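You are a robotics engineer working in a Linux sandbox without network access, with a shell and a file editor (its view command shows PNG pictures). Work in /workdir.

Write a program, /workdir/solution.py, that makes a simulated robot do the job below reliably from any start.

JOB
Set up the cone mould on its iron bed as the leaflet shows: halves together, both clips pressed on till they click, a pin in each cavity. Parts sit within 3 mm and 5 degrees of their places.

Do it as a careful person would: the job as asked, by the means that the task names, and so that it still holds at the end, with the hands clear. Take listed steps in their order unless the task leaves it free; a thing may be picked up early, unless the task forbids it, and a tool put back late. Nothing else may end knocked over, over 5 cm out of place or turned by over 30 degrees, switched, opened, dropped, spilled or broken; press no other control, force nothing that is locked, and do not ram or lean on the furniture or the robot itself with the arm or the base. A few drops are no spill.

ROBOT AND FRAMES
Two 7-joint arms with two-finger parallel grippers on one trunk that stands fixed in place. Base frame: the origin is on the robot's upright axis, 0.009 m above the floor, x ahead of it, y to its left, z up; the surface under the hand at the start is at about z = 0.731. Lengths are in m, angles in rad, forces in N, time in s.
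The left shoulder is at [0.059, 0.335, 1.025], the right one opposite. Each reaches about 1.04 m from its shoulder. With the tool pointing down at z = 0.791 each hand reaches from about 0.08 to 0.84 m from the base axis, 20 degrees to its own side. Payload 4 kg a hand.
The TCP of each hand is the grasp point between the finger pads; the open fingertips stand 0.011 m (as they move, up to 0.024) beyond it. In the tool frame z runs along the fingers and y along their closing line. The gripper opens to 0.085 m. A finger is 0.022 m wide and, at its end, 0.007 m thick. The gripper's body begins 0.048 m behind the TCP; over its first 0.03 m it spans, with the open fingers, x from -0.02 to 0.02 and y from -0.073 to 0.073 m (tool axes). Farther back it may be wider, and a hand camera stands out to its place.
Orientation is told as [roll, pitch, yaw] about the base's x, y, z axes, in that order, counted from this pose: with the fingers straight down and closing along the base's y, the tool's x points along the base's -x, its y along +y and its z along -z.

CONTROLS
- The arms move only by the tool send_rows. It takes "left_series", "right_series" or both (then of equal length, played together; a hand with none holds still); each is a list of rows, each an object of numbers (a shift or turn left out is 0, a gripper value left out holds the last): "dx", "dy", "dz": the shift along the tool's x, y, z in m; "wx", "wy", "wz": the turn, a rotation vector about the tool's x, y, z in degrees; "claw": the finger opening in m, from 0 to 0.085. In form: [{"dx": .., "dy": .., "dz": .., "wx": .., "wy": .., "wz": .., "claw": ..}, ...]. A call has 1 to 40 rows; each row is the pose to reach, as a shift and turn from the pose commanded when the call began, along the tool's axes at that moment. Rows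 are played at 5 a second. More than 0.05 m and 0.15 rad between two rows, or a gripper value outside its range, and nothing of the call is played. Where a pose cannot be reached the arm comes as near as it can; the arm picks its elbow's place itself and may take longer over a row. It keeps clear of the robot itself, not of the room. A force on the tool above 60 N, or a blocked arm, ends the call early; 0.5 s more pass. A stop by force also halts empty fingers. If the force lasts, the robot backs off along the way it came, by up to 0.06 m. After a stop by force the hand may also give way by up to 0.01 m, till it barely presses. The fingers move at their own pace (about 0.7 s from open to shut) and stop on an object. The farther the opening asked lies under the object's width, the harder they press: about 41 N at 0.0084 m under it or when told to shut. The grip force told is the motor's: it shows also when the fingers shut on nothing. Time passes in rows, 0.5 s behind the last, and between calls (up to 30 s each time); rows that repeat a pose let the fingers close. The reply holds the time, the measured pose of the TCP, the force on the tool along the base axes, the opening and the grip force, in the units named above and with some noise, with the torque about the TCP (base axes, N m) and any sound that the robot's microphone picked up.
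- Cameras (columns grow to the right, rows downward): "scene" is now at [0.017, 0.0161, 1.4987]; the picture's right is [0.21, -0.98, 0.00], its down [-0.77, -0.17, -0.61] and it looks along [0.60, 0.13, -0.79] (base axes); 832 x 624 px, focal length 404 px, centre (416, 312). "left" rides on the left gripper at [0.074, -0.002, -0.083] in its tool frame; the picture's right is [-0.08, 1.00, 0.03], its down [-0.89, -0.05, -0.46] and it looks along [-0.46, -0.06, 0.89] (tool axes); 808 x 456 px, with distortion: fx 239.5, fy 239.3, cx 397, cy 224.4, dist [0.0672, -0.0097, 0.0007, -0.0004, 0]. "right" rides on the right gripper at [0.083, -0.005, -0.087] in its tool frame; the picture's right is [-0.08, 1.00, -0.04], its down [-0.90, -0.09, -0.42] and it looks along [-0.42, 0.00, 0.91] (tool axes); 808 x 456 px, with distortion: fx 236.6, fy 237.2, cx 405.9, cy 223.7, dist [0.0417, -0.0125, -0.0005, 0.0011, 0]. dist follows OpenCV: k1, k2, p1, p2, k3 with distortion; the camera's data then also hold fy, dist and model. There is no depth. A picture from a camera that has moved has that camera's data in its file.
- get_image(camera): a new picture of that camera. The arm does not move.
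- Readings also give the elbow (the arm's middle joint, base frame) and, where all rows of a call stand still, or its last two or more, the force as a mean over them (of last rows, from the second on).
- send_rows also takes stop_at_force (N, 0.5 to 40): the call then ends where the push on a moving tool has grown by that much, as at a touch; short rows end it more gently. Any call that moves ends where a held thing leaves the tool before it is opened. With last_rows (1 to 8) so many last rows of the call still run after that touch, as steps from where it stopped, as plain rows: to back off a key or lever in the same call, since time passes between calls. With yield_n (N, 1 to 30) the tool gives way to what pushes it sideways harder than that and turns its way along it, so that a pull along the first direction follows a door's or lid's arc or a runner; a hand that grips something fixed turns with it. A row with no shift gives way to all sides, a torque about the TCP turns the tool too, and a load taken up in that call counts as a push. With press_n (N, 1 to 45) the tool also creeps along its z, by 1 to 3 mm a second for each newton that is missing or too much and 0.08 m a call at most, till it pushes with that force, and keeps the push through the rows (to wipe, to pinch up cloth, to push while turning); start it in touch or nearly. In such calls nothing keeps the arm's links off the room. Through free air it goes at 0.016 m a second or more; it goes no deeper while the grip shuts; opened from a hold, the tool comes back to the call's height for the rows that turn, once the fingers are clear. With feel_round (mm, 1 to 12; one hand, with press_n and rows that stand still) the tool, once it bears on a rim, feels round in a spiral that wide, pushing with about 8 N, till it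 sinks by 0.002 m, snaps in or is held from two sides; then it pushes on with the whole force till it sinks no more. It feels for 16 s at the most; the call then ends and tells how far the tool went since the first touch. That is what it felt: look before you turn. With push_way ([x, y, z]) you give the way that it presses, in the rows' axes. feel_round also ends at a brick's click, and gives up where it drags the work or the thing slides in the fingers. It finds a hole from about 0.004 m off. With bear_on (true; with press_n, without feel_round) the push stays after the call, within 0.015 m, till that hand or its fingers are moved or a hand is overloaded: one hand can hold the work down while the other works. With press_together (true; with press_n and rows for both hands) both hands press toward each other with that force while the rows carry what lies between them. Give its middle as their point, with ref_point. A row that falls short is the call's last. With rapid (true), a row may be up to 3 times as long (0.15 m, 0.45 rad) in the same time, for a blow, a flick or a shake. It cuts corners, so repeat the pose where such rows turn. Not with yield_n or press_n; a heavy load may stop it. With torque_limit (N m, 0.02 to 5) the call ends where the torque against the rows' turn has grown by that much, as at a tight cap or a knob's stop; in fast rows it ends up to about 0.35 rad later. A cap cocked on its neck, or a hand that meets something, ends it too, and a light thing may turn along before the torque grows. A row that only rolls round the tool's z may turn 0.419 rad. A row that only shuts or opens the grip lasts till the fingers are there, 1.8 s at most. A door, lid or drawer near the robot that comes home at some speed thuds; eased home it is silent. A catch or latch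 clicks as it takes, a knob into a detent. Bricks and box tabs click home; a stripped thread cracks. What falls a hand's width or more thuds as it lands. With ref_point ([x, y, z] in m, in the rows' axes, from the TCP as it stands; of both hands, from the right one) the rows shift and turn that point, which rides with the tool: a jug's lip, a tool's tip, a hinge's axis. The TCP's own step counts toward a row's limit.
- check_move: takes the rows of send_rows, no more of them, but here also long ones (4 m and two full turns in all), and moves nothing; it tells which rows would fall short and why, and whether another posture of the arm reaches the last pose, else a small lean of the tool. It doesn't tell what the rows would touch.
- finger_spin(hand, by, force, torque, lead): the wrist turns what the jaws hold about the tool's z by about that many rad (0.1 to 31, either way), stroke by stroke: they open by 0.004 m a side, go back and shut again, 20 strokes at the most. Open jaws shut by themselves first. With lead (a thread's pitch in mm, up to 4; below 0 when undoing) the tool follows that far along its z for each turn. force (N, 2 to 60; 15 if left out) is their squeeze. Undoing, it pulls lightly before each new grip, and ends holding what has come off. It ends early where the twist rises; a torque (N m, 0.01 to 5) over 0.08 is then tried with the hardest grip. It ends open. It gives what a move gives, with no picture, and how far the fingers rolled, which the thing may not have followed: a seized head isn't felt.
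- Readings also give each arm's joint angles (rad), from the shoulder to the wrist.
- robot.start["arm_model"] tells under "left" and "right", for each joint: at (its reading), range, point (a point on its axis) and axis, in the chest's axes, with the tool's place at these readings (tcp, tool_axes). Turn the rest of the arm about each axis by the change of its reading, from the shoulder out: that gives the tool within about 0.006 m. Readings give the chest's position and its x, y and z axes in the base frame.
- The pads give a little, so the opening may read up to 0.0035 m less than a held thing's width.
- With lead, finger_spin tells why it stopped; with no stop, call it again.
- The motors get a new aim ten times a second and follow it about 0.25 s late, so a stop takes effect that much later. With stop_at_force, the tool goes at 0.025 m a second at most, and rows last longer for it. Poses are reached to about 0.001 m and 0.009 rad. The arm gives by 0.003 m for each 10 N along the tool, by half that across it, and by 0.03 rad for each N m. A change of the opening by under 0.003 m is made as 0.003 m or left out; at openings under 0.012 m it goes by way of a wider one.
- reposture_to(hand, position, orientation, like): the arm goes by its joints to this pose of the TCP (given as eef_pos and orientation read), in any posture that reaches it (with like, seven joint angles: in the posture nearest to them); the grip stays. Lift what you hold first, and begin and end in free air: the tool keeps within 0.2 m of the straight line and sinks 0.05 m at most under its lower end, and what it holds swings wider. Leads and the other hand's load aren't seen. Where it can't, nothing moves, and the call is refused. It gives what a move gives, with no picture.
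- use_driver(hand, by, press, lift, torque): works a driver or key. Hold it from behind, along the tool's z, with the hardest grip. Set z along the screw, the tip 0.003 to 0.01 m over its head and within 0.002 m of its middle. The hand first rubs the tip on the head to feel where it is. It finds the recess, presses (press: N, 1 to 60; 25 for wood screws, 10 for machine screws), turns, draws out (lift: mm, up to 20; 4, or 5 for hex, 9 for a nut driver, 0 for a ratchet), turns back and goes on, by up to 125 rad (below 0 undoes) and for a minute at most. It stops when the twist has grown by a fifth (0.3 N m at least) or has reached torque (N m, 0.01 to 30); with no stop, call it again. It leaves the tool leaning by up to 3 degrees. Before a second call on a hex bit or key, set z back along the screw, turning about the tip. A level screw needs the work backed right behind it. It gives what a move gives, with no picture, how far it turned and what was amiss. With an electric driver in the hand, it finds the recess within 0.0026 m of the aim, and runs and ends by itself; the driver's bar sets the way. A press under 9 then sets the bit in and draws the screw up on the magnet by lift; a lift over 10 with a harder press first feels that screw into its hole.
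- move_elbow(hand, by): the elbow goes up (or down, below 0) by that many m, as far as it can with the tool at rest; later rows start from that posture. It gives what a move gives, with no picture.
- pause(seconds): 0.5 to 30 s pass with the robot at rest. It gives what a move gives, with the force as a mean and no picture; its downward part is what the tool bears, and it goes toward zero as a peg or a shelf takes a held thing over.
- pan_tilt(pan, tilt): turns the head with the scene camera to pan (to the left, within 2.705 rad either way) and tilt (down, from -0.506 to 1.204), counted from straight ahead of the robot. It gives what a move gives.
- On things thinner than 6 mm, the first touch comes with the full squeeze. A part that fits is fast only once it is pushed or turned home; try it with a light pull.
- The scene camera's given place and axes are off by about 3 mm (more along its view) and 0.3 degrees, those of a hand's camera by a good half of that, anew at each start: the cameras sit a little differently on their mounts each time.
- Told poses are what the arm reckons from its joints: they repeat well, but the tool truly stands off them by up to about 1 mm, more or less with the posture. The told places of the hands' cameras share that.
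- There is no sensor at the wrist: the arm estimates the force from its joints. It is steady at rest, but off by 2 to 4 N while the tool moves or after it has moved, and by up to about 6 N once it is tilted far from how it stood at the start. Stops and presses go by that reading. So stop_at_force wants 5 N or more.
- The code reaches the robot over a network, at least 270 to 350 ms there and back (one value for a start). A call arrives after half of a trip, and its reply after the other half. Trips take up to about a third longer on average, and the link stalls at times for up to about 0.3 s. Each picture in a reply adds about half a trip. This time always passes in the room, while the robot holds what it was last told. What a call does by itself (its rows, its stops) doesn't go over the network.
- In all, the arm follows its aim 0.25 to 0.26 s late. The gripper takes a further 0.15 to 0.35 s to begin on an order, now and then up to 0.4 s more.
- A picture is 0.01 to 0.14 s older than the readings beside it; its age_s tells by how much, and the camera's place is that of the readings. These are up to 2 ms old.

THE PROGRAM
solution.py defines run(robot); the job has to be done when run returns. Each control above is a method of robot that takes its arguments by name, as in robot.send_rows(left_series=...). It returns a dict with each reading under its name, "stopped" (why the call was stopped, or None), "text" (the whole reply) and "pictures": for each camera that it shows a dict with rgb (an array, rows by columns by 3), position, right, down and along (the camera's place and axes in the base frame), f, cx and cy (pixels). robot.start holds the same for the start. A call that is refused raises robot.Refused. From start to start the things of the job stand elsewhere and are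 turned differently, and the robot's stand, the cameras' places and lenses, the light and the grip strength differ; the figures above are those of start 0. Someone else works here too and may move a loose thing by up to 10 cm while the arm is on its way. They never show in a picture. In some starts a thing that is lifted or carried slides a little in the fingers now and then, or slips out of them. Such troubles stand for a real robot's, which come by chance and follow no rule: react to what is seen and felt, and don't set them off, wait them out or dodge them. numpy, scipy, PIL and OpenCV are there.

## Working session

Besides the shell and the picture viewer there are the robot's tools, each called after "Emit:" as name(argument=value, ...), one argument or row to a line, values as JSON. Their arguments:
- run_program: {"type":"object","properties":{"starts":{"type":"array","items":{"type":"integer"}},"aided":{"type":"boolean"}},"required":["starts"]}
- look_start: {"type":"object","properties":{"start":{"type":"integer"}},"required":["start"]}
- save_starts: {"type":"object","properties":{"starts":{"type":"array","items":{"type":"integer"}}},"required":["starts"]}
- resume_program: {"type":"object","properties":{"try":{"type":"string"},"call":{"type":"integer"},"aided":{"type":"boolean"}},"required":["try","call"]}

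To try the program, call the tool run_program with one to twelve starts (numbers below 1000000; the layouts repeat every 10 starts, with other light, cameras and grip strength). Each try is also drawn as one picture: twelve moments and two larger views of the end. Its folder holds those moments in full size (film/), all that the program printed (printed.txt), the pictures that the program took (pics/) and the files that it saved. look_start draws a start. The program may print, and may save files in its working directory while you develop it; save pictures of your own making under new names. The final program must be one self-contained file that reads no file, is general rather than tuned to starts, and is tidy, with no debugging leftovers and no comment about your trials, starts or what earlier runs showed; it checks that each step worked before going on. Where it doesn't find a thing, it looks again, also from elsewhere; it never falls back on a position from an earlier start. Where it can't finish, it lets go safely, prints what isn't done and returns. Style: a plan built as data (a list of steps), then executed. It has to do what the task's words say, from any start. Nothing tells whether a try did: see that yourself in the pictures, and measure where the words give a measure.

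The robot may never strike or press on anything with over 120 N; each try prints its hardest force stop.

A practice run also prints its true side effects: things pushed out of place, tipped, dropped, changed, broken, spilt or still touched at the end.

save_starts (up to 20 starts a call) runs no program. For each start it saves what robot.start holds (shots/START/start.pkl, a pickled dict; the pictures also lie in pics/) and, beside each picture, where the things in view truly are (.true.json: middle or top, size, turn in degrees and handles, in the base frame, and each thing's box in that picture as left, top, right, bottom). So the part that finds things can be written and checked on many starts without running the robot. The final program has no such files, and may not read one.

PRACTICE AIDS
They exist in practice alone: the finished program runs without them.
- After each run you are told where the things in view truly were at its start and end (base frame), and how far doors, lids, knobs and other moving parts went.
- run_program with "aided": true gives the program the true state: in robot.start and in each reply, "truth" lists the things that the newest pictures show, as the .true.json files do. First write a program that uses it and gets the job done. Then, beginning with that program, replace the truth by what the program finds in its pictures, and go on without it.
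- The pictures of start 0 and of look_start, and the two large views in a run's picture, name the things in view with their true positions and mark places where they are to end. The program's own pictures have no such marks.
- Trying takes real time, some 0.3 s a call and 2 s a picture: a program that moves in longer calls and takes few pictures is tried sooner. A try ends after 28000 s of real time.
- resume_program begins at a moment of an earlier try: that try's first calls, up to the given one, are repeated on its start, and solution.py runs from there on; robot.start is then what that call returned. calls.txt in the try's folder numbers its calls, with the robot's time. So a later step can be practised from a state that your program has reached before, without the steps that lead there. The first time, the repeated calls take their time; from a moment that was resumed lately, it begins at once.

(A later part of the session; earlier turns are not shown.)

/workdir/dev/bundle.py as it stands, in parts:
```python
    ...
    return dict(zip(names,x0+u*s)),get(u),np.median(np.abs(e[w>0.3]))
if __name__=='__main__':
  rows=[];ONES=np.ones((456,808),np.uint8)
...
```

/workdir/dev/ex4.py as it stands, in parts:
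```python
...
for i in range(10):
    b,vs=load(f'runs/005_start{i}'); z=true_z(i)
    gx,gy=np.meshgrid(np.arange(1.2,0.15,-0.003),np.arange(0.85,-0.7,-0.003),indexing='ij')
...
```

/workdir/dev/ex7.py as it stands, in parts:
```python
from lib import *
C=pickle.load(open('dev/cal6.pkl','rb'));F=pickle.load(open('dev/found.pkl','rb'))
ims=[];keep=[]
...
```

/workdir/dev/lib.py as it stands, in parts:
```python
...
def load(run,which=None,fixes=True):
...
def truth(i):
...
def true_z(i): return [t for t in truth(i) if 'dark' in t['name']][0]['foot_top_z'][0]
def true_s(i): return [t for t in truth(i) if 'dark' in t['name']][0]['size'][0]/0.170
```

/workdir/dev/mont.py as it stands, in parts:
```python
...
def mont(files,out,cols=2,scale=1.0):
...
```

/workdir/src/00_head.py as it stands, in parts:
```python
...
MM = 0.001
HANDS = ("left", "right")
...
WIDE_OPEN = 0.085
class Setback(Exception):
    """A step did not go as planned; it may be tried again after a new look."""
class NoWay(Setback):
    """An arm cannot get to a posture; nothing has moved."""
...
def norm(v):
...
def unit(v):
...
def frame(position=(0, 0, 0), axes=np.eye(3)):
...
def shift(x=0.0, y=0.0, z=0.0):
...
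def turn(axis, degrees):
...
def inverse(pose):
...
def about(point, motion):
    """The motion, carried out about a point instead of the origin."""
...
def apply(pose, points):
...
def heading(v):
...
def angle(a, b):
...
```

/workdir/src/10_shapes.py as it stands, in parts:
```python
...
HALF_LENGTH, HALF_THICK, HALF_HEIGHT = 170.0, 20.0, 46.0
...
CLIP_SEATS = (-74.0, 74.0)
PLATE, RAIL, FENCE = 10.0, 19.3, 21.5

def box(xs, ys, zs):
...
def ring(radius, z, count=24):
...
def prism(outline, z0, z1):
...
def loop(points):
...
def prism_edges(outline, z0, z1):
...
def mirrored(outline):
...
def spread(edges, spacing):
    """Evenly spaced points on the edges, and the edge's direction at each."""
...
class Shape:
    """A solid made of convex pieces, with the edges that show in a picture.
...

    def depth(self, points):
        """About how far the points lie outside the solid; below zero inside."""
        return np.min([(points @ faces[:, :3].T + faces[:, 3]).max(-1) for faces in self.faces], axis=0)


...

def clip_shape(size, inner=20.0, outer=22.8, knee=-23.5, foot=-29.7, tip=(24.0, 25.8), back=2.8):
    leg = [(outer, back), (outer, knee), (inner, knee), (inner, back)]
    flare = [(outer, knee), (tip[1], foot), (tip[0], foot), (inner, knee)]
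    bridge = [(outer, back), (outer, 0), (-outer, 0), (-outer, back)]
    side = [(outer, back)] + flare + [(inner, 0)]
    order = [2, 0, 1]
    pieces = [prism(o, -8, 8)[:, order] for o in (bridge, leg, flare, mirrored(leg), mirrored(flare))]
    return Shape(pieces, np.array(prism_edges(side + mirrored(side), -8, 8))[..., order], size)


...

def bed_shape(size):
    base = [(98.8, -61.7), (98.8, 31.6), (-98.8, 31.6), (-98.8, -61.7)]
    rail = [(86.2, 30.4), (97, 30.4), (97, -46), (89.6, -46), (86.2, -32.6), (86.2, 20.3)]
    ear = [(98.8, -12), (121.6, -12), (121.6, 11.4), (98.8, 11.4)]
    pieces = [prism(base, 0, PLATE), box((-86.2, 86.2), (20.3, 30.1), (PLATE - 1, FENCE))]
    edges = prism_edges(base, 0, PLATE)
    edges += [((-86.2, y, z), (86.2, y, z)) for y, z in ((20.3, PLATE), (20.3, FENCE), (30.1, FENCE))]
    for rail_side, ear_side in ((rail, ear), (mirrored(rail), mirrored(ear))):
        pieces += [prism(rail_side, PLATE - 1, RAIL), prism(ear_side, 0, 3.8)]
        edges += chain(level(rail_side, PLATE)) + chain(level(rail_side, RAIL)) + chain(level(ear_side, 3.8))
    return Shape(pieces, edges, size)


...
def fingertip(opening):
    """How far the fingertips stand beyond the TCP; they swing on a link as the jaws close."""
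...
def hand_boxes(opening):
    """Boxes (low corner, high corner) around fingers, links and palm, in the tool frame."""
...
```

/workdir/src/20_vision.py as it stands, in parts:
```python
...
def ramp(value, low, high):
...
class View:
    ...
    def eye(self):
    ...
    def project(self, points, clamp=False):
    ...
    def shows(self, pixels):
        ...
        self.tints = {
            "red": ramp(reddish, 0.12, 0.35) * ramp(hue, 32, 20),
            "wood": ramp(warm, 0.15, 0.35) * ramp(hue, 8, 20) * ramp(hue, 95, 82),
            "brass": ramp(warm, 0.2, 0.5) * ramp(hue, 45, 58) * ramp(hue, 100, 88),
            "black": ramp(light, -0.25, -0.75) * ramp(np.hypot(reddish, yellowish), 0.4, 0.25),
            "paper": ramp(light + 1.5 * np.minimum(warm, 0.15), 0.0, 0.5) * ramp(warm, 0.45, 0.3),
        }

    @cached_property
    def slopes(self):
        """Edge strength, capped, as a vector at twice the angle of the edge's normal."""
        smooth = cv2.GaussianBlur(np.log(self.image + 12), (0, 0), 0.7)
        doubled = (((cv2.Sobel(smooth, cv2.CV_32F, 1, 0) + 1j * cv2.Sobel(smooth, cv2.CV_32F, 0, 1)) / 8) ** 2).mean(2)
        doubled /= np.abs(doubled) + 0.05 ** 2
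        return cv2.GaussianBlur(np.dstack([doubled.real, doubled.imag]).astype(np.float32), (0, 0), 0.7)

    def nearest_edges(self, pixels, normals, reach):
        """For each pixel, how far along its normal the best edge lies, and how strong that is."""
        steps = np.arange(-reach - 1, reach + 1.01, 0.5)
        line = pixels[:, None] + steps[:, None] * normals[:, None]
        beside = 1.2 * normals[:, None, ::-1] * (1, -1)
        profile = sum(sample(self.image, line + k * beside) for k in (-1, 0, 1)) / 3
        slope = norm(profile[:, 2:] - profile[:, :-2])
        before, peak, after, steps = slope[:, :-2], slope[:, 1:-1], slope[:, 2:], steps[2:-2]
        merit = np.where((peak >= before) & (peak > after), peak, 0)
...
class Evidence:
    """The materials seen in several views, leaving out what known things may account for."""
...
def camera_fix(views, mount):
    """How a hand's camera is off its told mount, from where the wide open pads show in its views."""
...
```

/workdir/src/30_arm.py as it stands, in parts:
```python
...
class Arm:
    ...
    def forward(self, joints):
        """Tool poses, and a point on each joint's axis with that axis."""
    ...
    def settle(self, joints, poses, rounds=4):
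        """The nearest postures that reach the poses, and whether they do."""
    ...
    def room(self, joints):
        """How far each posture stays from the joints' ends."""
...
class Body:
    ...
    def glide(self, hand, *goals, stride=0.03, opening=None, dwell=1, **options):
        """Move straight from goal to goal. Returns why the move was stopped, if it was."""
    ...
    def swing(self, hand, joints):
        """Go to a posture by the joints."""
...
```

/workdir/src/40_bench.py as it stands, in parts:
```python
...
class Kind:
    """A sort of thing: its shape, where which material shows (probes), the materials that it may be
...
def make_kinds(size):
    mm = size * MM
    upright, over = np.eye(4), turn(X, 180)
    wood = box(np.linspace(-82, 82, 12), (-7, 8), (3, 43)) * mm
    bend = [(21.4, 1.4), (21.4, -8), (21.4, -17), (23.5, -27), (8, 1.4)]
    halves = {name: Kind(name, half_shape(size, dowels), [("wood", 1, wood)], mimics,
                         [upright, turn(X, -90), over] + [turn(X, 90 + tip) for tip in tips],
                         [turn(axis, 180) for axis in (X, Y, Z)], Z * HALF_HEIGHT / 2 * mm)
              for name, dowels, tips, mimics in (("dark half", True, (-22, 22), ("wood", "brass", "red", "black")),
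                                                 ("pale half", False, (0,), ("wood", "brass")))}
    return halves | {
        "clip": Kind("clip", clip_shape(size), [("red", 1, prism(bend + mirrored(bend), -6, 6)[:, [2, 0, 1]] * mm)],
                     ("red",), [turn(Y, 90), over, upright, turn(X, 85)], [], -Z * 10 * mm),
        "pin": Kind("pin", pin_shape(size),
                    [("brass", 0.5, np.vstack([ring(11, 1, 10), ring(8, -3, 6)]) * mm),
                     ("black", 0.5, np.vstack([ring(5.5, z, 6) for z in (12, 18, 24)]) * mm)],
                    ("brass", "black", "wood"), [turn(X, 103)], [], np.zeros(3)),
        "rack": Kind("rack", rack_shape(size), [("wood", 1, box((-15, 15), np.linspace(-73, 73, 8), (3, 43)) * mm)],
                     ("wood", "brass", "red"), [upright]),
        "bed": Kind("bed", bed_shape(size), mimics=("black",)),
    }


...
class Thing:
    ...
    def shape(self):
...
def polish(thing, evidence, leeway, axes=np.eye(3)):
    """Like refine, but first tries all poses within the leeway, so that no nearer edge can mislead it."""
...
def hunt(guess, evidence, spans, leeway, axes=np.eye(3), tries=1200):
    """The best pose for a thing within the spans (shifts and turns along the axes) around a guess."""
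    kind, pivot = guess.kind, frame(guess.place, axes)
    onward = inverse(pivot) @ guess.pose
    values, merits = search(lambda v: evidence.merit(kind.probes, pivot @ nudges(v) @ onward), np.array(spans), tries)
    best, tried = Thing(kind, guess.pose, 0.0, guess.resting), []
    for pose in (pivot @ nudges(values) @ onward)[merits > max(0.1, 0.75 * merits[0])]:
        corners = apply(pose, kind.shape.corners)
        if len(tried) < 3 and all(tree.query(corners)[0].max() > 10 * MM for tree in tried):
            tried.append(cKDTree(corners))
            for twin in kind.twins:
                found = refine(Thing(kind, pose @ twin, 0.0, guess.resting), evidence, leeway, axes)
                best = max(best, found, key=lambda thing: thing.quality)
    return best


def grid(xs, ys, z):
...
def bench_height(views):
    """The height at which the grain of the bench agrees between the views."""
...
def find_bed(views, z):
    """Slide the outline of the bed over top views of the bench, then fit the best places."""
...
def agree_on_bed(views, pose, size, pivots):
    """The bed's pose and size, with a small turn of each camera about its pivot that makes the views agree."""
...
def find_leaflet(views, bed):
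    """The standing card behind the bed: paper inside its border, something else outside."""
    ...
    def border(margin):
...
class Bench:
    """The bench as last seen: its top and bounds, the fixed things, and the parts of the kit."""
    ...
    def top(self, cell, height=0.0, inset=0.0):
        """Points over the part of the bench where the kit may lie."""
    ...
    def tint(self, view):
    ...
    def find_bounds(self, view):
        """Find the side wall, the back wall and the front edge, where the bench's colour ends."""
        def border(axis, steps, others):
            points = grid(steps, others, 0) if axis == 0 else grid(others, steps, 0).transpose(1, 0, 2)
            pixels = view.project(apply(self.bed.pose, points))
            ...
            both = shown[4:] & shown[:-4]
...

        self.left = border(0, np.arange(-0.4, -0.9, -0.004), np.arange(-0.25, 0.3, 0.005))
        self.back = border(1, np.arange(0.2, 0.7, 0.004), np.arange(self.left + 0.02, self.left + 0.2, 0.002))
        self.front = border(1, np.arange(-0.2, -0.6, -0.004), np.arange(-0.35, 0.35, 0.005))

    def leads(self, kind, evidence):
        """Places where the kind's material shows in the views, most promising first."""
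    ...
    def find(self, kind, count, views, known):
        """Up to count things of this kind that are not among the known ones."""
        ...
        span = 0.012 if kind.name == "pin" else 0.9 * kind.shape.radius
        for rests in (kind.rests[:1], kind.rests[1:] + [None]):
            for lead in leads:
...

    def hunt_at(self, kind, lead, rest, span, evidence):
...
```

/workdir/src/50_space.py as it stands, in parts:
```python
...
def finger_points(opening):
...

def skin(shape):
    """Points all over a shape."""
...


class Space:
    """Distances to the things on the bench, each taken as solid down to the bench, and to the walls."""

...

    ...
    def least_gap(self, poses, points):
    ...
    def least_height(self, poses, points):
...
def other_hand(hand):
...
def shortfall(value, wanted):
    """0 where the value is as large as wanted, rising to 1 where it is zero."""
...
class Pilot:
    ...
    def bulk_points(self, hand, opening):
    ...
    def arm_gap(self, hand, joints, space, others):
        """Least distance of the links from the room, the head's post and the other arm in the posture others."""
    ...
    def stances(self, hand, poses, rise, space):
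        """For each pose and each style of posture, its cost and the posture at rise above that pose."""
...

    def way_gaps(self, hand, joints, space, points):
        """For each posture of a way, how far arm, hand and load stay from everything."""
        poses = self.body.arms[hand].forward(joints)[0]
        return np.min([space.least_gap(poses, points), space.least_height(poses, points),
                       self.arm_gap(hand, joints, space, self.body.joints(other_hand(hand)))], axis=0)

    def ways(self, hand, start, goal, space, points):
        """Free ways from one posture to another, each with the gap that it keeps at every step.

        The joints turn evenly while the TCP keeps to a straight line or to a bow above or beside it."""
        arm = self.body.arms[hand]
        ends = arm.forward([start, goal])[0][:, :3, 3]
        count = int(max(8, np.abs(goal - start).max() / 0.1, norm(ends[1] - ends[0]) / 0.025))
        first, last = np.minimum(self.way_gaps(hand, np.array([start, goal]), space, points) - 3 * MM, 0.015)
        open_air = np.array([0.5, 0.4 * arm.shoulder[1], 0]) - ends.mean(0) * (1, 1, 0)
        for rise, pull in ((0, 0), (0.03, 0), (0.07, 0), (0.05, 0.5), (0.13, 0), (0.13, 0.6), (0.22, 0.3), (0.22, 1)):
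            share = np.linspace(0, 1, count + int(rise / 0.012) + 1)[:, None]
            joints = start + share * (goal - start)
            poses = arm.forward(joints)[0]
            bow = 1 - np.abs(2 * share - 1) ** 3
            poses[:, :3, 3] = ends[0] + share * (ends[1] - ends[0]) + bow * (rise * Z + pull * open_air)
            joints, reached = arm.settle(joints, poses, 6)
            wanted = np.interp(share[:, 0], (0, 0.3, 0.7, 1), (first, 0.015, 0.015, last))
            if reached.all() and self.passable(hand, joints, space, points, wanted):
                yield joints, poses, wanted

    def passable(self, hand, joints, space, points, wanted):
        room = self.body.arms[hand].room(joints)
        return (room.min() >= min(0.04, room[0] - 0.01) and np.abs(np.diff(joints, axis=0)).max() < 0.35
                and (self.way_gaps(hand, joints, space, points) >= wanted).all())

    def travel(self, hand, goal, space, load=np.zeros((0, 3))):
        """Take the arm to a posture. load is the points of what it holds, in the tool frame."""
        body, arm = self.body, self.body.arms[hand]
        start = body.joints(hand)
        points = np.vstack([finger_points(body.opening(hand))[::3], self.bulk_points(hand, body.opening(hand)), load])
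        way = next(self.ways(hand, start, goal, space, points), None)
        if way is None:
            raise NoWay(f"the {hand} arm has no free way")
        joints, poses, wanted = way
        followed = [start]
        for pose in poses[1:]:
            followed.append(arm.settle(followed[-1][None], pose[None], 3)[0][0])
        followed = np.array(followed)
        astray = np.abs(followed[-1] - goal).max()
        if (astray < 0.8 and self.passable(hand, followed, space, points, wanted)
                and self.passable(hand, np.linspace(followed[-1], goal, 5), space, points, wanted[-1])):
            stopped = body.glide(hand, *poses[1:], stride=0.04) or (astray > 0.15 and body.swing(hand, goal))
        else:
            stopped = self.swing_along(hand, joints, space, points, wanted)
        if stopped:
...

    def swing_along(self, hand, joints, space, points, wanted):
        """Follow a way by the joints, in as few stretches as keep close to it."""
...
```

View /workdir/pics/a.png

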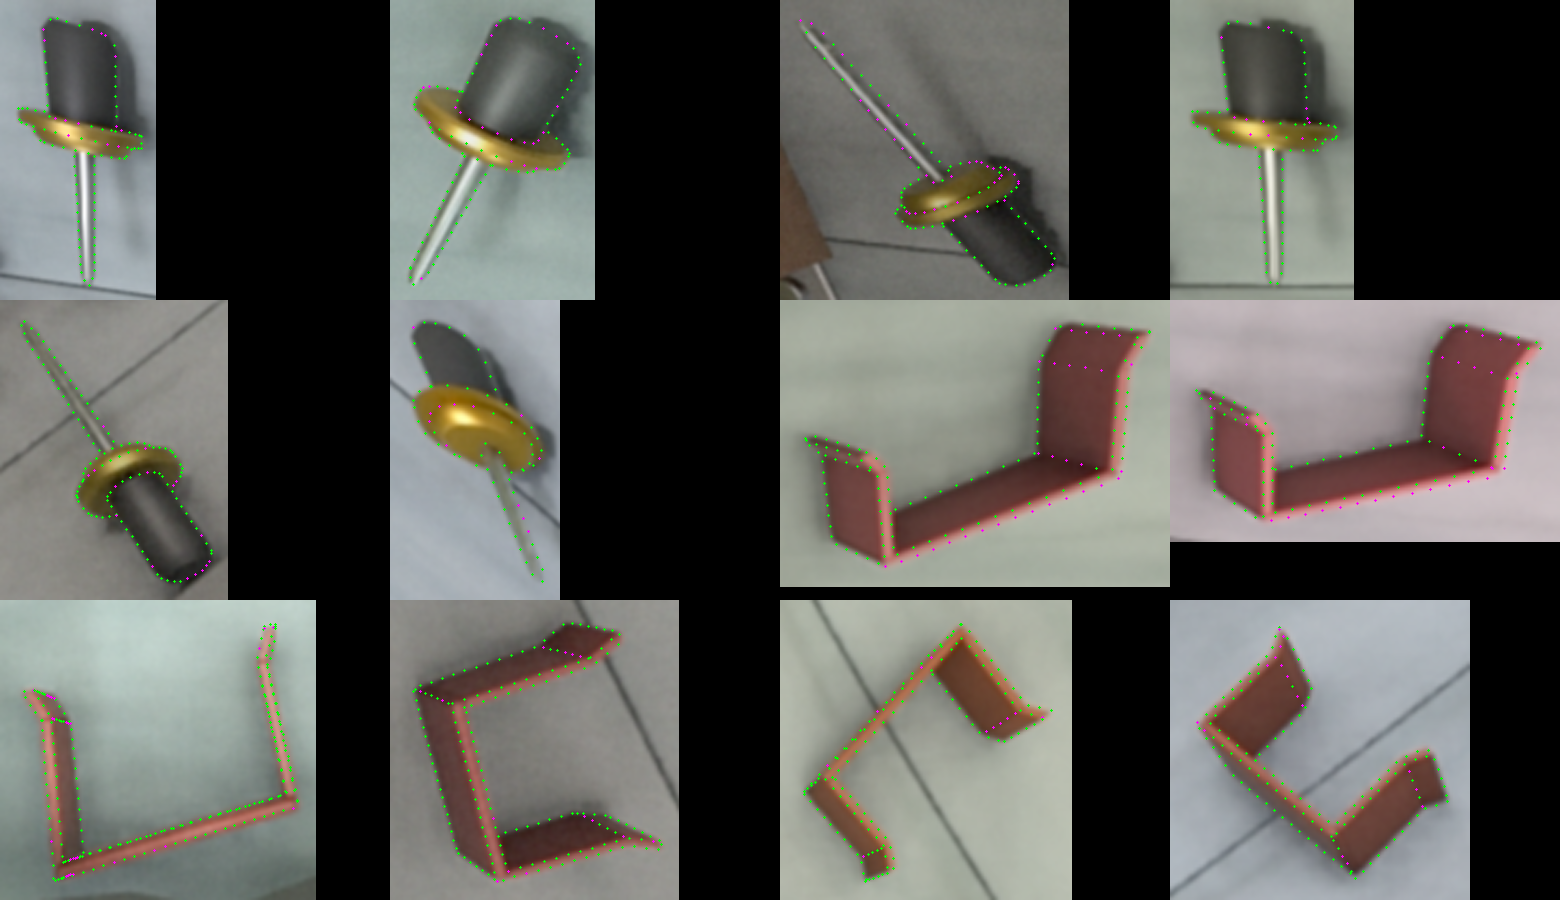

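```bash
cd /workdir && python3 - <<'E'
s=open('src/10_shapes.py').read()
a=s.index('def clip_shape');b=s.index('def bed_shape')
s=s[:a]+'''def clip_shape(size):
    inner, outer, back, knee, foot = 20.4, CLIP_SPAN / 2, CLIP_BACK, -23.7, -30.0
    leg = [(outer, back), (outer, knee), (inner, knee), (inner, back)]
    flare = [(outer, knee), (25.8, foot), (23.7, foot), (inner, knee)]
    bridge = [(outer, back), (outer, 0), (-outer, 0), (-outer, back)]
    side = [(outer, back)] + flare + [(inner, 0)]
    order = [2, 0, 1]
    pieces = [prism(o, -8, 8)[:, order] for o in (bridge, leg, flare, mirrored(leg), mirrored(flare))]
    return Shape(pieces, np.array(prism_edges(side + mirrored(side), -8, 8))[..., order], size)


def pin_shape(size):
    grip = PIN_HANDLE / 2
    profiles = [[(grip - 2, 27.3), (grip, 25.3), (grip, 3)], [(12.9, 3), (12.9, 0)], [(10.7, 0), (9.1, -4)],
                [(2.1, -4), (1.5, -40), (0.4, -44)]]
    return Shape([np.vstack([ring(r, z) for r, z in profile]) for profile in profiles], None, size)


'''+s[b:]
s=s.replace("PLATE, RAIL,","CLIP_SPAN, CLIP_BACK, PIN_HANDLE = 44.8, 2.4, 14.2\nPLATE, RAIL,",1)
s=s.replace('''    def depth(self, points):
        """About''','''    @cached_property
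    def skin(self):
        """Points all over the solid."""
        edges = [edge for piece in self.pieces for face in ConvexHull(piece).simplices for edge in loop(piece[face])]
        points = np.vstack([self.corners, spread(edges, 4 * MM)[0]])
        return points[np.unique(np.rint(points / (2.5 * MM)), axis=0, return_index=True)[1]]

    def depth(self, points):
        """About''')
open('src/10_shapes.py','w').write(s)

s=open('src/40_bench.py').read()
s=s.replace("[turn(X, 103)]","[turn(Y, 103)]")
s=s.replace('''        for rests in (kind.rests[:1], kind.rests[1:] + [None]):''','''        for rests in (kind.rests[:1], kind.rests[1:] + [None])[:1 if kind.name == "rack" else 2]:''')
s=s.replace('''                best = max(best, found, key=lambda thing: thing.quality)
    return best''','''                best = max(best, found, key=lambda thing: thing.quality)
    if best.quality > 0.15:
        best = max(best, polish(best, evidence, leeway, axes), key=lambda thing: thing.quality)
    return best''')
s=s.replace('''        self.back = border(1, np.arange(0.2, 0.7, 0.004), np.arange(self.left + 0.02, self.left + 0.2, 0.002))''','''        self.back = border(1, np.arange(0.25, 0.5, 0.004), np.arange(self.left + 0.02, self.left + 0.3, 0.002))''')
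open('src/40_bench.py','w').write(s)

s=open('src/50_space.py').read()
a=s.index('def skin(shape)');b=s.index('class Space')
s=s[:a]+s[b:]
a=s.index('    def way_gaps');b=s.index('    def passable')
s=s[:a]+'''    def way_gaps(self, hand, joints, space, points):
        """For each posture of a way, how far arm, hand and load stay from everything."""
        poses = self.body.arms[hand].forward(joints)[0]
        return np.min([space.least_gap(poses, points), space.least_height(poses, points) - 0.04,
                       self.arm_gap(hand, joints, space, self.body.joints(other_hand(hand)))], axis=0)

    def way(self, hand, start, goal, space, points):
        """A free way from one posture to another, with the gap that it keeps at every step, or None.

        The joints turn evenly while the TCP keeps to a straight line, to its own arc, or to a bow."""
        arm = self.body.arms[hand]
        ends = arm.forward([start, goal])[0][:, :3, 3]
        count = int(max(8, np.abs(goal - start).max() / 0.1, norm(ends[1] - ends[0]) / 0.025))
        first, last = np.minimum(self.way_gaps(hand, np.array([start, goal]), space, points) - 3 * MM, 0.015)
        open_air = np.array([0.5, 0.4 * arm.shoulder[1], 0]) - ends.mean(0) * (1, 1, 0)
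        bows = ((0, 0), (0.03, 0), (0.07, 0), (0.05, 0.5), (0.13, 0), (0.13, 0.6), (0.22, 0.3), (0.22, 1))
        for (rise, pull), straightness in itertools.product(bows, ((1, 1, 1), (0, 0, 1), (0, 0, 0))):
            share = np.linspace(0, 1, count + int(rise / 0.012) + 1)[:, None]
            joints = start + share * (goal - start)
            poses = arm.forward(joints)[0]
            poses[:, :3, 3] += (ends[0] + share * (ends[1] - ends[0]) - poses[:, :3, 3]) * straightness
            poses[:, :3, 3] += (1 - np.abs(2 * share - 1) ** 3) * (rise * Z + pull * open_air)
            joints, reached = arm.settle(joints, poses, 6)
            wanted = np.interp(share[:, 0], (0, 0.3, 0.7, 1), (first, 0.015, 0.015, last))
            if reached.all() and self.passable(hand, joints, space, points, wanted):
                return joints, poses, wanted
        return None

    def route(self, hand, goal, space, points):
        """Ways that lead from where the arm is to a posture, if need be by a stop in open air."""
        start, arm = self.body.joints(hand), self.body.arms[hand]
        direct = self.way(hand, start, goal, space, points)
        if direct:
            return [direct]
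        stops = (start + goal + self.parked[hand]) / 3 + np.random.default_rng(0).normal(0, 0.4, (200, 7))
        stops = stops[(arm.room(stops) > 0.2) & (self.way_gaps(hand, stops, space, points) > 0.04)]
        for stop in sorted(stops, key=lambda q: norm(q - start) + norm(q - goal))[:6] + [self.parked[hand]]:
            there = self.way(hand, start, stop, space, points)
            onward = there and self.way(hand, stop, goal, space, points)
            if onward:
                return [there, onward]
        raise NoWay(f"the {hand} arm has no free way")

'''+s[b:]
a=s.index('    def travel');b=s.index('    def swing_along')
s=s[:a]+'''    def travel(self, hand, goal, space, load=np.zeros((0, 3))):
        """Take the arm to a posture. load is the points of what it holds, in the tool frame."""
        body, arm = self.body, self.body.arms[hand]
        points = np.vstack([finger_points(body.opening(hand))[::3], self.bulk_points(hand, body.opening(hand)), load])
        for joints, poses, wanted in self.route(hand, goal, space, points):
            followed = [body.joints(hand)]
            for pose in poses[1:]:
                followed.append(arm.settle(followed[-1][None], pose[None], 3)[0][0])
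            followed = np.array(followed)
            astray = np.abs(followed[-1] - joints[-1]).max()
            if (astray < 0.8 and self.passable(hand, followed, space, points, wanted)
                    and self.passable(hand, np.linspace(followed[-1], joints[-1], 5), space, points, wanted[-1])):
                stopped = body.glide(hand, *poses[1:], stride=0.04) or (astray > 0.15 and body.swing(hand, joints[-1]))
            else:
                stopped = self.swing_along(hand, joints, space, points, wanted)
            if stopped:
                raise Setback(f"the {hand} arm was stopped on its way: {stopped}")

'''+s[b:]
open('src/50_space.py','w').write(s.rstrip()+'\n\n\n')
E
cat > src/60_grips.py <<'E'
# ---------------------------------------------------------------------------------------------
# Choosing grips
# ---------------------------------------------------------------------------------------------

HOVER = 0.065


@dataclass(eq=False)
class Site:
    """Where a part can be pinched: a point that goes between the ends of the pads, the closing line,
    the width there and the points on which the pads can bear. Some sites serve only to move it."""
    centre: np.ndarray
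    across: np.ndarray
    width: float
    bearing: np.ndarray
    cost: float = 0.0
    mounts: bool = True
    leans: tuple = (0,)


def grip_sites(thing, size):
    mm, name = size * MM, thing.kind.name

    def site(centre, across, width, bearing, *rest):
        return Site(np.array(centre) * mm, across, width * mm, bearing * mm, *rest)

    if name == "clip":
        wide = (-6, -2, 2, 6)
        return ([site((0, 0, z), Y, CLIP_SPAN, box(wide, (0,), (0, -4, -8, -12))) for z in (-6, -8)]
                + [site((0, 0, CLIP_BACK / 2), Z, CLIP_BACK, box(wide, wide, (0,)), 1.0, False)])
    if name == "pin":
        sideways = heading(np.cross(thing.pose[2, :3], Z))
        lines = [turn(Z, sideways + spin)[:3, 0] for spin in range(0, 180, 20)]
        handle, needle = box((0,), (0,), np.arange(8, 26, 2)), box((0,), (0,), np.arange(-28, -10, 2))
        return ([site((0, 0, z), line, PIN_HANDLE, handle) for z in (17, 20, 23) for line in lines]
                + [site((0, 0, z), lines[0], 3.7, needle, 1.5, False) for z in (-19, -25)])
    land = np.array([-4, 0, 4])
    return ([site((x, 0, z), Y, HALF_THICK, box(x + land, (0,), (30, 34, 38, 42)), cost, True, (0, -12, 12))
             for x, z, cost in ((0, 33, 0), (-31, 33, 0.4), (31, 33, 0.4), (-62, 38, 1.5), (62, 38, 1.5))])


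@dataclass(eq=False)
class Grip:
    """The tool's pose in the part's frame as it closes, and the part's pose in the tool's once it has."""
    site: Site
    tool: np.ndarray
    held: np.ndarray
    opening: float
    cost: float


def in_boxes(points, boxes, margin):
    return ((points[:, None] > boxes[:, 0] - margin) & (points[:, None] < boxes[:, 1] + margin)).all(-1).any()


def grips(thing, space):
    """The grips that fingers coming straight down can take on the thing."""
    found = []
    for site in grip_sites(thing, space.bench.size):
        centre, across, tip = apply(thing.pose, site.centre), thing.pose[:3, :3] @ site.across, fingertip(site.width)
        if abs(across[2]) > 0.45:
            continue
        openings = np.minimum(site.width + np.array([24, 15, 8]) * MM, WIDE_OPEN)
        shut, fingers = finger_points(site.width), [finger_points(opening) for opening in openings]
        down = unit(across * across[2] - Z)
        for line, tilt, lean in itertools.product((across, -across), np.arange(-45, 70, 7.5), site.leans):
            upright = frame(centre, np.c_[np.cross(line, down), line, down])
            tool = upright @ turn(Y, tilt) @ shift(z=9 * MM - tip)
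            tool[2, 3] += max(0, 1.2 * MM - space.least_height(tool[None], shut)[0])
            held = inverse(tool) @ thing.pose
            bearing, skin = apply(held, site.bearing), apply(held, thing.shape.skin)
            hold = (ramp(np.abs(bearing[:, 0]), 11 * MM, 8 * MM) * ramp(bearing[:, 2], tip, tip - 3 * MM)).mean()
            if hold < 0.35 or in_boxes(skin, hand_boxes(site.width + 4 * MM), 1.5 * MM):
                continue
            tool = about(centre, turn(upright[:3, 0], lean)) @ tool
            passing = np.vstack([skin - drop * tool[2, :3] for drop in (0, 0.012, 0.025)])
            options = []
            for opening, points, cost in zip(openings, fingers, (0, 0.3, 1.0)):
                gap = space.least_gap(tool[None], np.vstack([shut, points]))[0]
                if gap > MM and not in_boxes(passing, hand_boxes(opening), MM):
                    options.append((cost + 3 * shortfall(gap, 7 * MM), opening))
            if options:
                cost, opening = min(options)
                cost += site.cost + 4 * (1 - hold) ** 2 + abs(lean) / 8 + abs(across[2]) + 0.3 * (tilt / 45) ** 2
                found.append(Grip(site, inverse(thing.pose) @ tool, held, opening, cost))
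    return found


@dataclass(eq=False)
class Transfer:
    """How a thing gets to a goal: the hand, its grip, and the postures above the two places."""
    cost: float
    thing: Thing
    hand: str
    grip: Grip
    goal: np.ndarray
    above_thing: np.ndarray
    above_goal: np.ndarray


def approaches(pilot, hand, tools, openings, space):
    """For each tool pose and style of posture, the cost of coming down to it and the posture above it."""
    costs = np.full((len(tools), len(pilot.STYLES)), np.inf)
    raised = np.zeros((*costs.shape, 7))
    for opening in np.unique(openings):
        chosen = np.flatnonzero(openings == opening)
        poses, fingers, bulk = tools[chosen], finger_points(opening), pilot.bulk_points(hand, opening)
        opened = np.vstack([finger_points(WIDE_OPEN)[::5], pilot.bulk_points(hand, WIDE_OPEN)[::2]])
        near = np.minimum(space.least_gap(poses, fingers), space.least_height(poses, fingers) * 20 + 0.01)
        far = np.min([space.least_gap(poses, bulk), space.least_height(poses, bulk),
                      space.least_gap(shift(z=HOVER) @ poses, opened)], axis=0)
        free = (near > 0.5 * MM) & (far > 2 * MM)
        stance_costs, raised[chosen[free]] = pilot.stances(hand, poses[free], HOVER, space)
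        costs[chosen[free]] = stance_costs + 3 * (shortfall(near, 5 * MM) + shortfall(far, 12 * MM))[free, None]
    return costs, raised


def transfers(pilot, thing, choices, goals, goal_costs, space):
    """The best way for each hand to bring the thing to one of the goals with one of the grips."""
    found = []
    for hand in HANDS if choices else ():
        takes, above_thing = approaches(pilot, hand, thing.pose @ np.array([grip.tool for grip in choices]),
                                        np.array([grip.opening for grip in choices]), space)
        takes += np.array([grip.cost for grip in choices])[:, None]
        takes += 0.1 * np.abs(above_thing - pilot.body.joints(hand)).max(-1)
        best = [i for i in np.argsort(takes.min(1))[:60] if np.isfinite(takes[i].min())]
        if not best:
            continue
        tools = np.vstack([goals @ inverse(choices[i].held) for i in best])
        openings = np.repeat([choices[i].site.width + 5 * MM for i in best], len(goals))
        puts, above_goal = approaches(pilot, hand, tools, openings, space)
        puts, above_goal = puts.reshape(len(best), len(goals), -1), above_goal.reshape(len(best), len(goals), -1, 7)
        turning = np.abs(above_goal[:, :, :, None] - above_thing[best][:, None, None]).sum(-1)
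        totals = (puts + goal_costs[:, None])[..., None] + takes[best][:, None, None] + 0.08 * turning
        i, goal, put, take = np.unravel_index(totals.argmin(), totals.shape)
        if np.isfinite(totals.min()):
            found.append(Transfer(totals.min(), thing, hand, choices[best[i]], goals[goal],
                                  above_thing[best[i], take], above_goal[i, goal, put]))
    return found


def handy_places(thing, space):
    """Poses on the open bench from which the thing is easy to mount, and how far each is from ideal."""
    bench, rest = space.bench, thing.kind.rests[0]
    spots = bench.top(0.02, inset=0.11).reshape(-1, 3)
    if "half" in thing.kind.name:
        ideal = heading(bench.bed.pose[:3, 0]) + 180 * (thing.kind.name == "pale half")
        needed = box(np.linspace(-0.09, 0.09, 7), (0,), (0.005,))
    else:
        ideal = 180 - heading(rest[:3, 2])
        needed = np.array([(*(unit(rest[:2, 2]) * far), max(0.005, far / 3 - 0.01)) for far in np.linspace(-0.04, 0.2, 9)])
    goals, costs = [], []
    for off in range(-120, 121, 30):
        poses = np.array([frame(spot) for spot in spots]) @ turn(Z, ideal + off)
        cost = 12 * shortfall(space.least_gap(poses, needed), 0.07) + 4 * norm(spots[:, :2] - (0.52, 0.08)) + (off / 50) ** 2
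        for twin in (np.eye(4), turn(Z, 180))[:1 if "half" in thing.kind.name else 2]:
            goals.append(poses[cost.argmin()] @ rest @ twin)
            costs.append(cost.min())
    return np.array(goals), np.array(costs)


E
cat > dev/ex5.py <<'E'
from lib import *
def describe(t,i):
    c=apply(t.pose,t.shape.middle)
    tt=min([x for x in truth(i) if t.kind.name.split()[-1] in x['name']] or [dict(centre=c*0,yaw=0,name='-')],key=lambda x:norm(x['centre']-c))
    yaw={'pin':heading(-t.pose[:3,2])-90,'clip':heading(t.pose[:3,2])}.get(t.kind.name,heading(t.pose[:3,0]))
    return '%s q%.2f %s %s dy %.0f'%(tt['name'][:4],t.quality,'' if t.resting else 'FREE%.0f'%angle(t.pose[:3,2],Z),((c-tt['centre'])*1e3).round(0).astype(int),(yaw-tt['yaw']+180)%360-180)
if __name__=='__main__':
  ims=[];out={}
  for i in range(10):
    b,vs=load(f'runs/005_start{i}');t=time.time()
    for h in HANDS:
        f=camera_fix([v for v in vs[:7] if v.camera==h],b.mounts[h])
        for v in vs:
            if v.camera==h:v.pose=v.told@f
    pose,size,q=find_bed(vs,bench_height(vs))
    piv={h:inverse(b.mounts[h])[:3,3] for h in HANDS};piv['scene']=np.zeros(3)
    pose,size,f=agree_on_bed(vs,pose,size,piv)
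    for v in vs:v.pose=v.pose@f[v.camera]
    B=Bench(pose,size)
    B.find_bounds(vs[0])
    for v in vs:B.tint(v)
    lf=find_leaflet(vs,pose);B.fixed.append(lf)
    for v in vs:B.tint(v)
    B.fixed+=B.find(B.kinds['rack'],1,vs,B.fixed)
    print('==',i,'dz %.1f'%((pose[2,3]-true_z(i))*1e3),'size %.3f true %.3f q %.2f'%(size,true_s(i),q),'  %.3f %.3f %.3f'%(B.left,B.back,B.front),describe(lf,i),'rack %.2f'%B.fixed[-1].quality,(inverse(pose)@B.fixed[-1].pose)[:2,3],'%.1fs'%(time.time()-t))
    for k,n in(('pale half',2),('clip',2),('pin',4)):
        t=time.time();f=B.find(B.kinds[k],n,vs,B.fixed+B.parts);B.parts+=f
        print('  ',' | '.join(describe(x,i) for x in f),'%.1fs'%(time.time()-t))
    out[i]=(pose,size,[(t.kind.name,t.pose) for t in B.fixed+B.parts],[v.pose for v in vs],(B.left,B.back,B.front),lf.shape.pieces,[describe(x,i)[:4] for x in B.parts])
  pickle.dump(out,open('dev/found.pkl','wb'))
E
python3 dev/ex5.py
```

```text
== 0 dz -0.1 size 1.016 true 1.012 q 0.47   -0.584 0.422 -0.380 moul q0.51  [-2  4 -5] dy -1 rack 0.67 [-0.2702  0.0145] 5.9s
   pale q0.68  [ 1  1 -1] dy 180 | dark q0.67  [-3  3 -1] dy -0 1.6s
   red  q0.57  [0 1 0] dy -1 | red  q0.57  [1 1 0] dy 1 0.6s
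   pier q0.61  [0 1 0] dy -0 | pier q0.59  [0 1 0] dy 2 | pier q0.60  [0 1 0] dy 136 | pier q0.59  [1 0 0] dy -1 3.8s
== 1 dz -0.1 size 0.980 true 0.982 q 0.71   -0.588 0.426 -0.380 moul q0.63  [-3 -4 -5] dy 1 rack 0.73 [-0.2701  0.012 ] 6.1s
   pale q0.84  [0 0 0] dy -180 | dark q0.79  [5 0 0] dy -0 2.0s
   red  q0.66  [0 1 0] dy -0 | red  q0.66  [-1  0  0] dy -0 0.6s
   pier q0.64  [-1  0  0] dy 1 | pier q0.65  [-1  0  0] dy -0 | pier q0.70  [0 1 0] dy -0 | pier q0.67  [0 0 0] dy -0 2.4s
== 2 dz -2.1 size 1.006 true 1.006 q 0.56   -0.584 0.418 -0.380 - q0.64  [ 935 -115  871] dy -96 rack 0.71 [-0.2704  0.014 ] 5.8s
   pale q0.82  [ 0 -1 -2] dy 180 | dark q0.65  [-2  4 -2] dy 0 1.7s
   red  q0.61  [-1 -1 -2] dy 0 | red  q0.62  [-1 -1 -2] dy -0 0.5s
   pier q0.65  [ 0  0 -2] dy -1 | pier q0.71  [ 0 -1 -2] dy 0 | burr q0.32 FREE28 [-10  10 -70] dy 131 8.8s
== 3 dz -1.4 size 0.935 true 0.929 q 0.60   -0.588 0.426 -0.384 - q0.50  [963 142 856] dy -106 rack 0.71 [-0.2703  0.0228] 5.9s
   pale q0.83  [ 1  0 -1] dy 180 | dark q0.77  [-3 -2 -1] dy -0 2.0s
   red  q0.63  [0 0 0] dy -1 | red  q0.61  [-1  0 -1] dy 0 0.6s
   pier q0.65  [1 1 0] dy -1 | pier q0.60  [1 0 0] dy -1 | pier q0.65  [0 0 0] dy 0 | pier q0.65  [0 0 0] dy -1 1.4s
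== 4 dz -0.3 size 1.043 true 1.041 q 0.65   -0.588 0.422 -0.384 - q0.43  [ 980 -112  895] dy -88 rack 0.70 [-0.2707  0.0125] 5.9s
   pale q0.83  [ 0  0 -1] dy 180 | dark q0.78  [2 4 0] dy 0 1.5s
   red  q0.64  [0 1 0] dy 0 | red  q0.66  [0 0 0] dy -0 0.6s
   pier q0.67  [ 1  2 -1] dy 1 | pier q0.70  [ 0  0 -1] dy 1 | pier q0.69  [ 1  1 -1] dy 0 | pier q0.64 FREE7 [ 1  0 -1] dy -141 6.1s
== 5 dz -0.7 size 1.005 true 1.006 q 0.61   -0.588 0.426 -0.380 moul q0.63  [ 0  0 -3] dy 0 rack 0.70 [-0.2708  0.0156] 5.8s
   dark q0.65  [ 1  4 -1] dy 0 | pale q0.79  [ 0 -1  0] dy -180 1.6s
   red  q0.58  [ 0 -1  0] dy 1 | red  q0.61  [ 0 -1 -1] dy -0 0.6s
   pier q0.66  [-1 -1  0] dy -1 | pier q0.65  [-1  0  0] dy 0 | pier q0.61  [ 0  0 -1] dy -1 | pier q0.67  [0 0 0] dy 0 1.5s
== 6 dz -0.1 size 0.943 true 0.941 q 0.64   -0.588 0.426 -0.376 moul q0.38  [-2 -1 -5] dy -0 rack 0.68 [-0.2706  0.0216] 5.7s
   pale q0.72  [-1 -1  0] dy 180 | dark q0.71  [-2  4 -1] dy -1 1.6s
   red  q0.61  [-1 -1  0] dy 1 | red  q0.59  [-1 -1  0] dy -0 0.6s
   pier q0.67  [ 0 -1  0] dy 0 | pier q0.64  [ 0 -1  0] dy -0 | pier q0.63  [-1 -1  0] dy 1 | pier q0.60 FREE100 [-1 -1 -1] dy 0 5.3s
== 7 dz -1.1 size 0.939 true 0.935 q 0.65   -0.584 0.422 -0.380 - q0.54  [865  87 877] dy -78 rack 0.66 [-0.2705  0.0219] 6.6s
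   pale q0.85  [ 0 -1  0] dy -180 | dark q0.80  [ 0  4 -1] dy -0 1.1s
   red  q0.64  [ 0 -1  0] dy 0 | red  q0.66  [-1 -2  0] dy -1 0.6s
   pier q0.56  [ 0 -1 -1] dy -1 | pier q0.70  [ 0 -2 -1] dy 0 | pier q0.69  [ 0 -1 -1] dy -0 | pier q0.70  [ 0 -1 -1] dy 0 1.4s
== 8 dz -1.2 size 0.974 true 0.971 q 0.62   -0.588 0.418 -0.380 - q0.57  [946  24 869] dy -85 rack 0.79 [-0.2706  0.0188] 5.6s
   pale q0.82  [ 0 -1  0] dy 180 | dark q0.75  [-6 -1 -1] dy -0 1.4s
   red  q0.62  [-1  0 -1] dy -1 | red  q0.63  [ 0  0 -1] dy -0 0.6s
   pier q0.65  [-1 -1 -1] dy 17 | pier q0.70  [-1 -1  0] dy -0 | pier q0.71  [-1 -1  0] dy -0 | pier q0.72  [-1  0  0] dy 0 1.6s
== 9 dz -0.8 size 0.929 true 0.929 q 0.55   -0.584 0.422 -0.376 - q0.74  [941 -87 863] dy -92 rack 0.58 [-0.2703  0.0227] 5.8s
   pale q0.82  [ 0  0 -1] dy -180 | dark q0.71  [-2 -4  0] dy -0 1.8s
   red  q0.61  [0 1 0] dy -1 | red  q0.56  [-1  0  0] dy -0 0.5s
   pier q0.63  [ 0  0 -1] dy -0 | pier q0.60  [0 0 0] dy -1 | pier q0.64  [-1  0 -1] dy -1 8.4s
```

```bash
cd /workdir && cat >> dev/lib.py <<'E'
def world(i):
    F=pickle.load(open('/workdir/dev/found.pkl','rb'))[i]
    b,vs=load(f'runs/005_start{i}')
    B=Bench(F[0],F[1]);B.left,B.back,B.front=F[4]
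    for v,p in zip(vs,F[3]):v.pose=p
    B.fixed.append(Thing(Kind('leaflet',Shape([p/MM for p in F[5]]),mimics=("wood", "brass", "red", "black")),F[2][1][1]))
    B.fixed.append(Thing(B.kinds['rack'],F[2][2][1]))
    B.parts=[Thing(B.kinds['dark half' if d=='dark' else n],p) for (n,p),d in zip(F[2][3:],F[6]) if d!='burr']
    for v in vs:B.tint(v)
    return b,vs,B
E
cat > dev/ex6.py <<'E'
from lib import *
ims=[]
for i in (2,9,0):
    b,vs,B=world(i)
    k=B.kinds['pin'];ev=Evidence(vs,B.fixed+B.parts[:4]);L=np.array(B.leads(k,ev))
    for t in truth(i):
        if 'pierc' in t['name'] and (min(norm(p.place-t['centre']) for p in B.parts)>0.02 or (i==0 and t['yaw']==125)):
            c=np.array(t['centre']);print(i,c,apply(inverse(B.bed.pose),c),np.sort(norm(L-c))[:3],np.argsort(norm(L-c))[:3])
            for l in L[norm(L-c)<0.035]:
                r=B.hunt_at(k,l,k.rests[0],0.012,ev);print('  ',l,r.quality,r.place)
            for v in vs:
                p=v.project(c)
                if v.shows(p):
                    x,y=p.astype(int);sl=np.s_[max(y-20,0):y+20,max(x-20,0):x+20]
                    ims.append(cv2.resize(np.hstack([v.image[sl][...,::-1],np.dstack([v.tints['black'][sl],v.tints['brass'][sl],v.tints['brass'][sl]])*255]).astype(np.uint8),None,fx=4,fy=4))
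mont(ims,'pics/a.png',4)
E
python3 dev/ex6.py
```

```text
2 [ 0.487 -0.036  0.754] [-0.0548 -0.1667  0.0171] [0.0303 0.2144 0.2712] [22 23  7]
   [ 0.4739 -0.0092  0.7489] 0.6386960034873249 [ 0.4828 -0.0288  0.7503]
2 [0.518 0.054 0.754] [-0.1462 -0.1399  0.0171] [0.0772 0.1865 0.2106] [22 21 19]
9 [0.542 0.079 0.754] [-0.11   -0.1333  0.0148] [0.0233 0.1541 0.1581] [23 14 12]
   [0.5244 0.064  0.7512] 0.6747444929419626 [0.5359 0.0743 0.7518]
0 [ 0.716 -0.022  0.746] [-0.0591  0.0776  0.0151] [0.0274 0.1758 0.2402] [14 12 21]
   [ 0.6895 -0.0157  0.7429] 0.6005520638602811 [ 0.7077 -0.0194  0.744 ]
```

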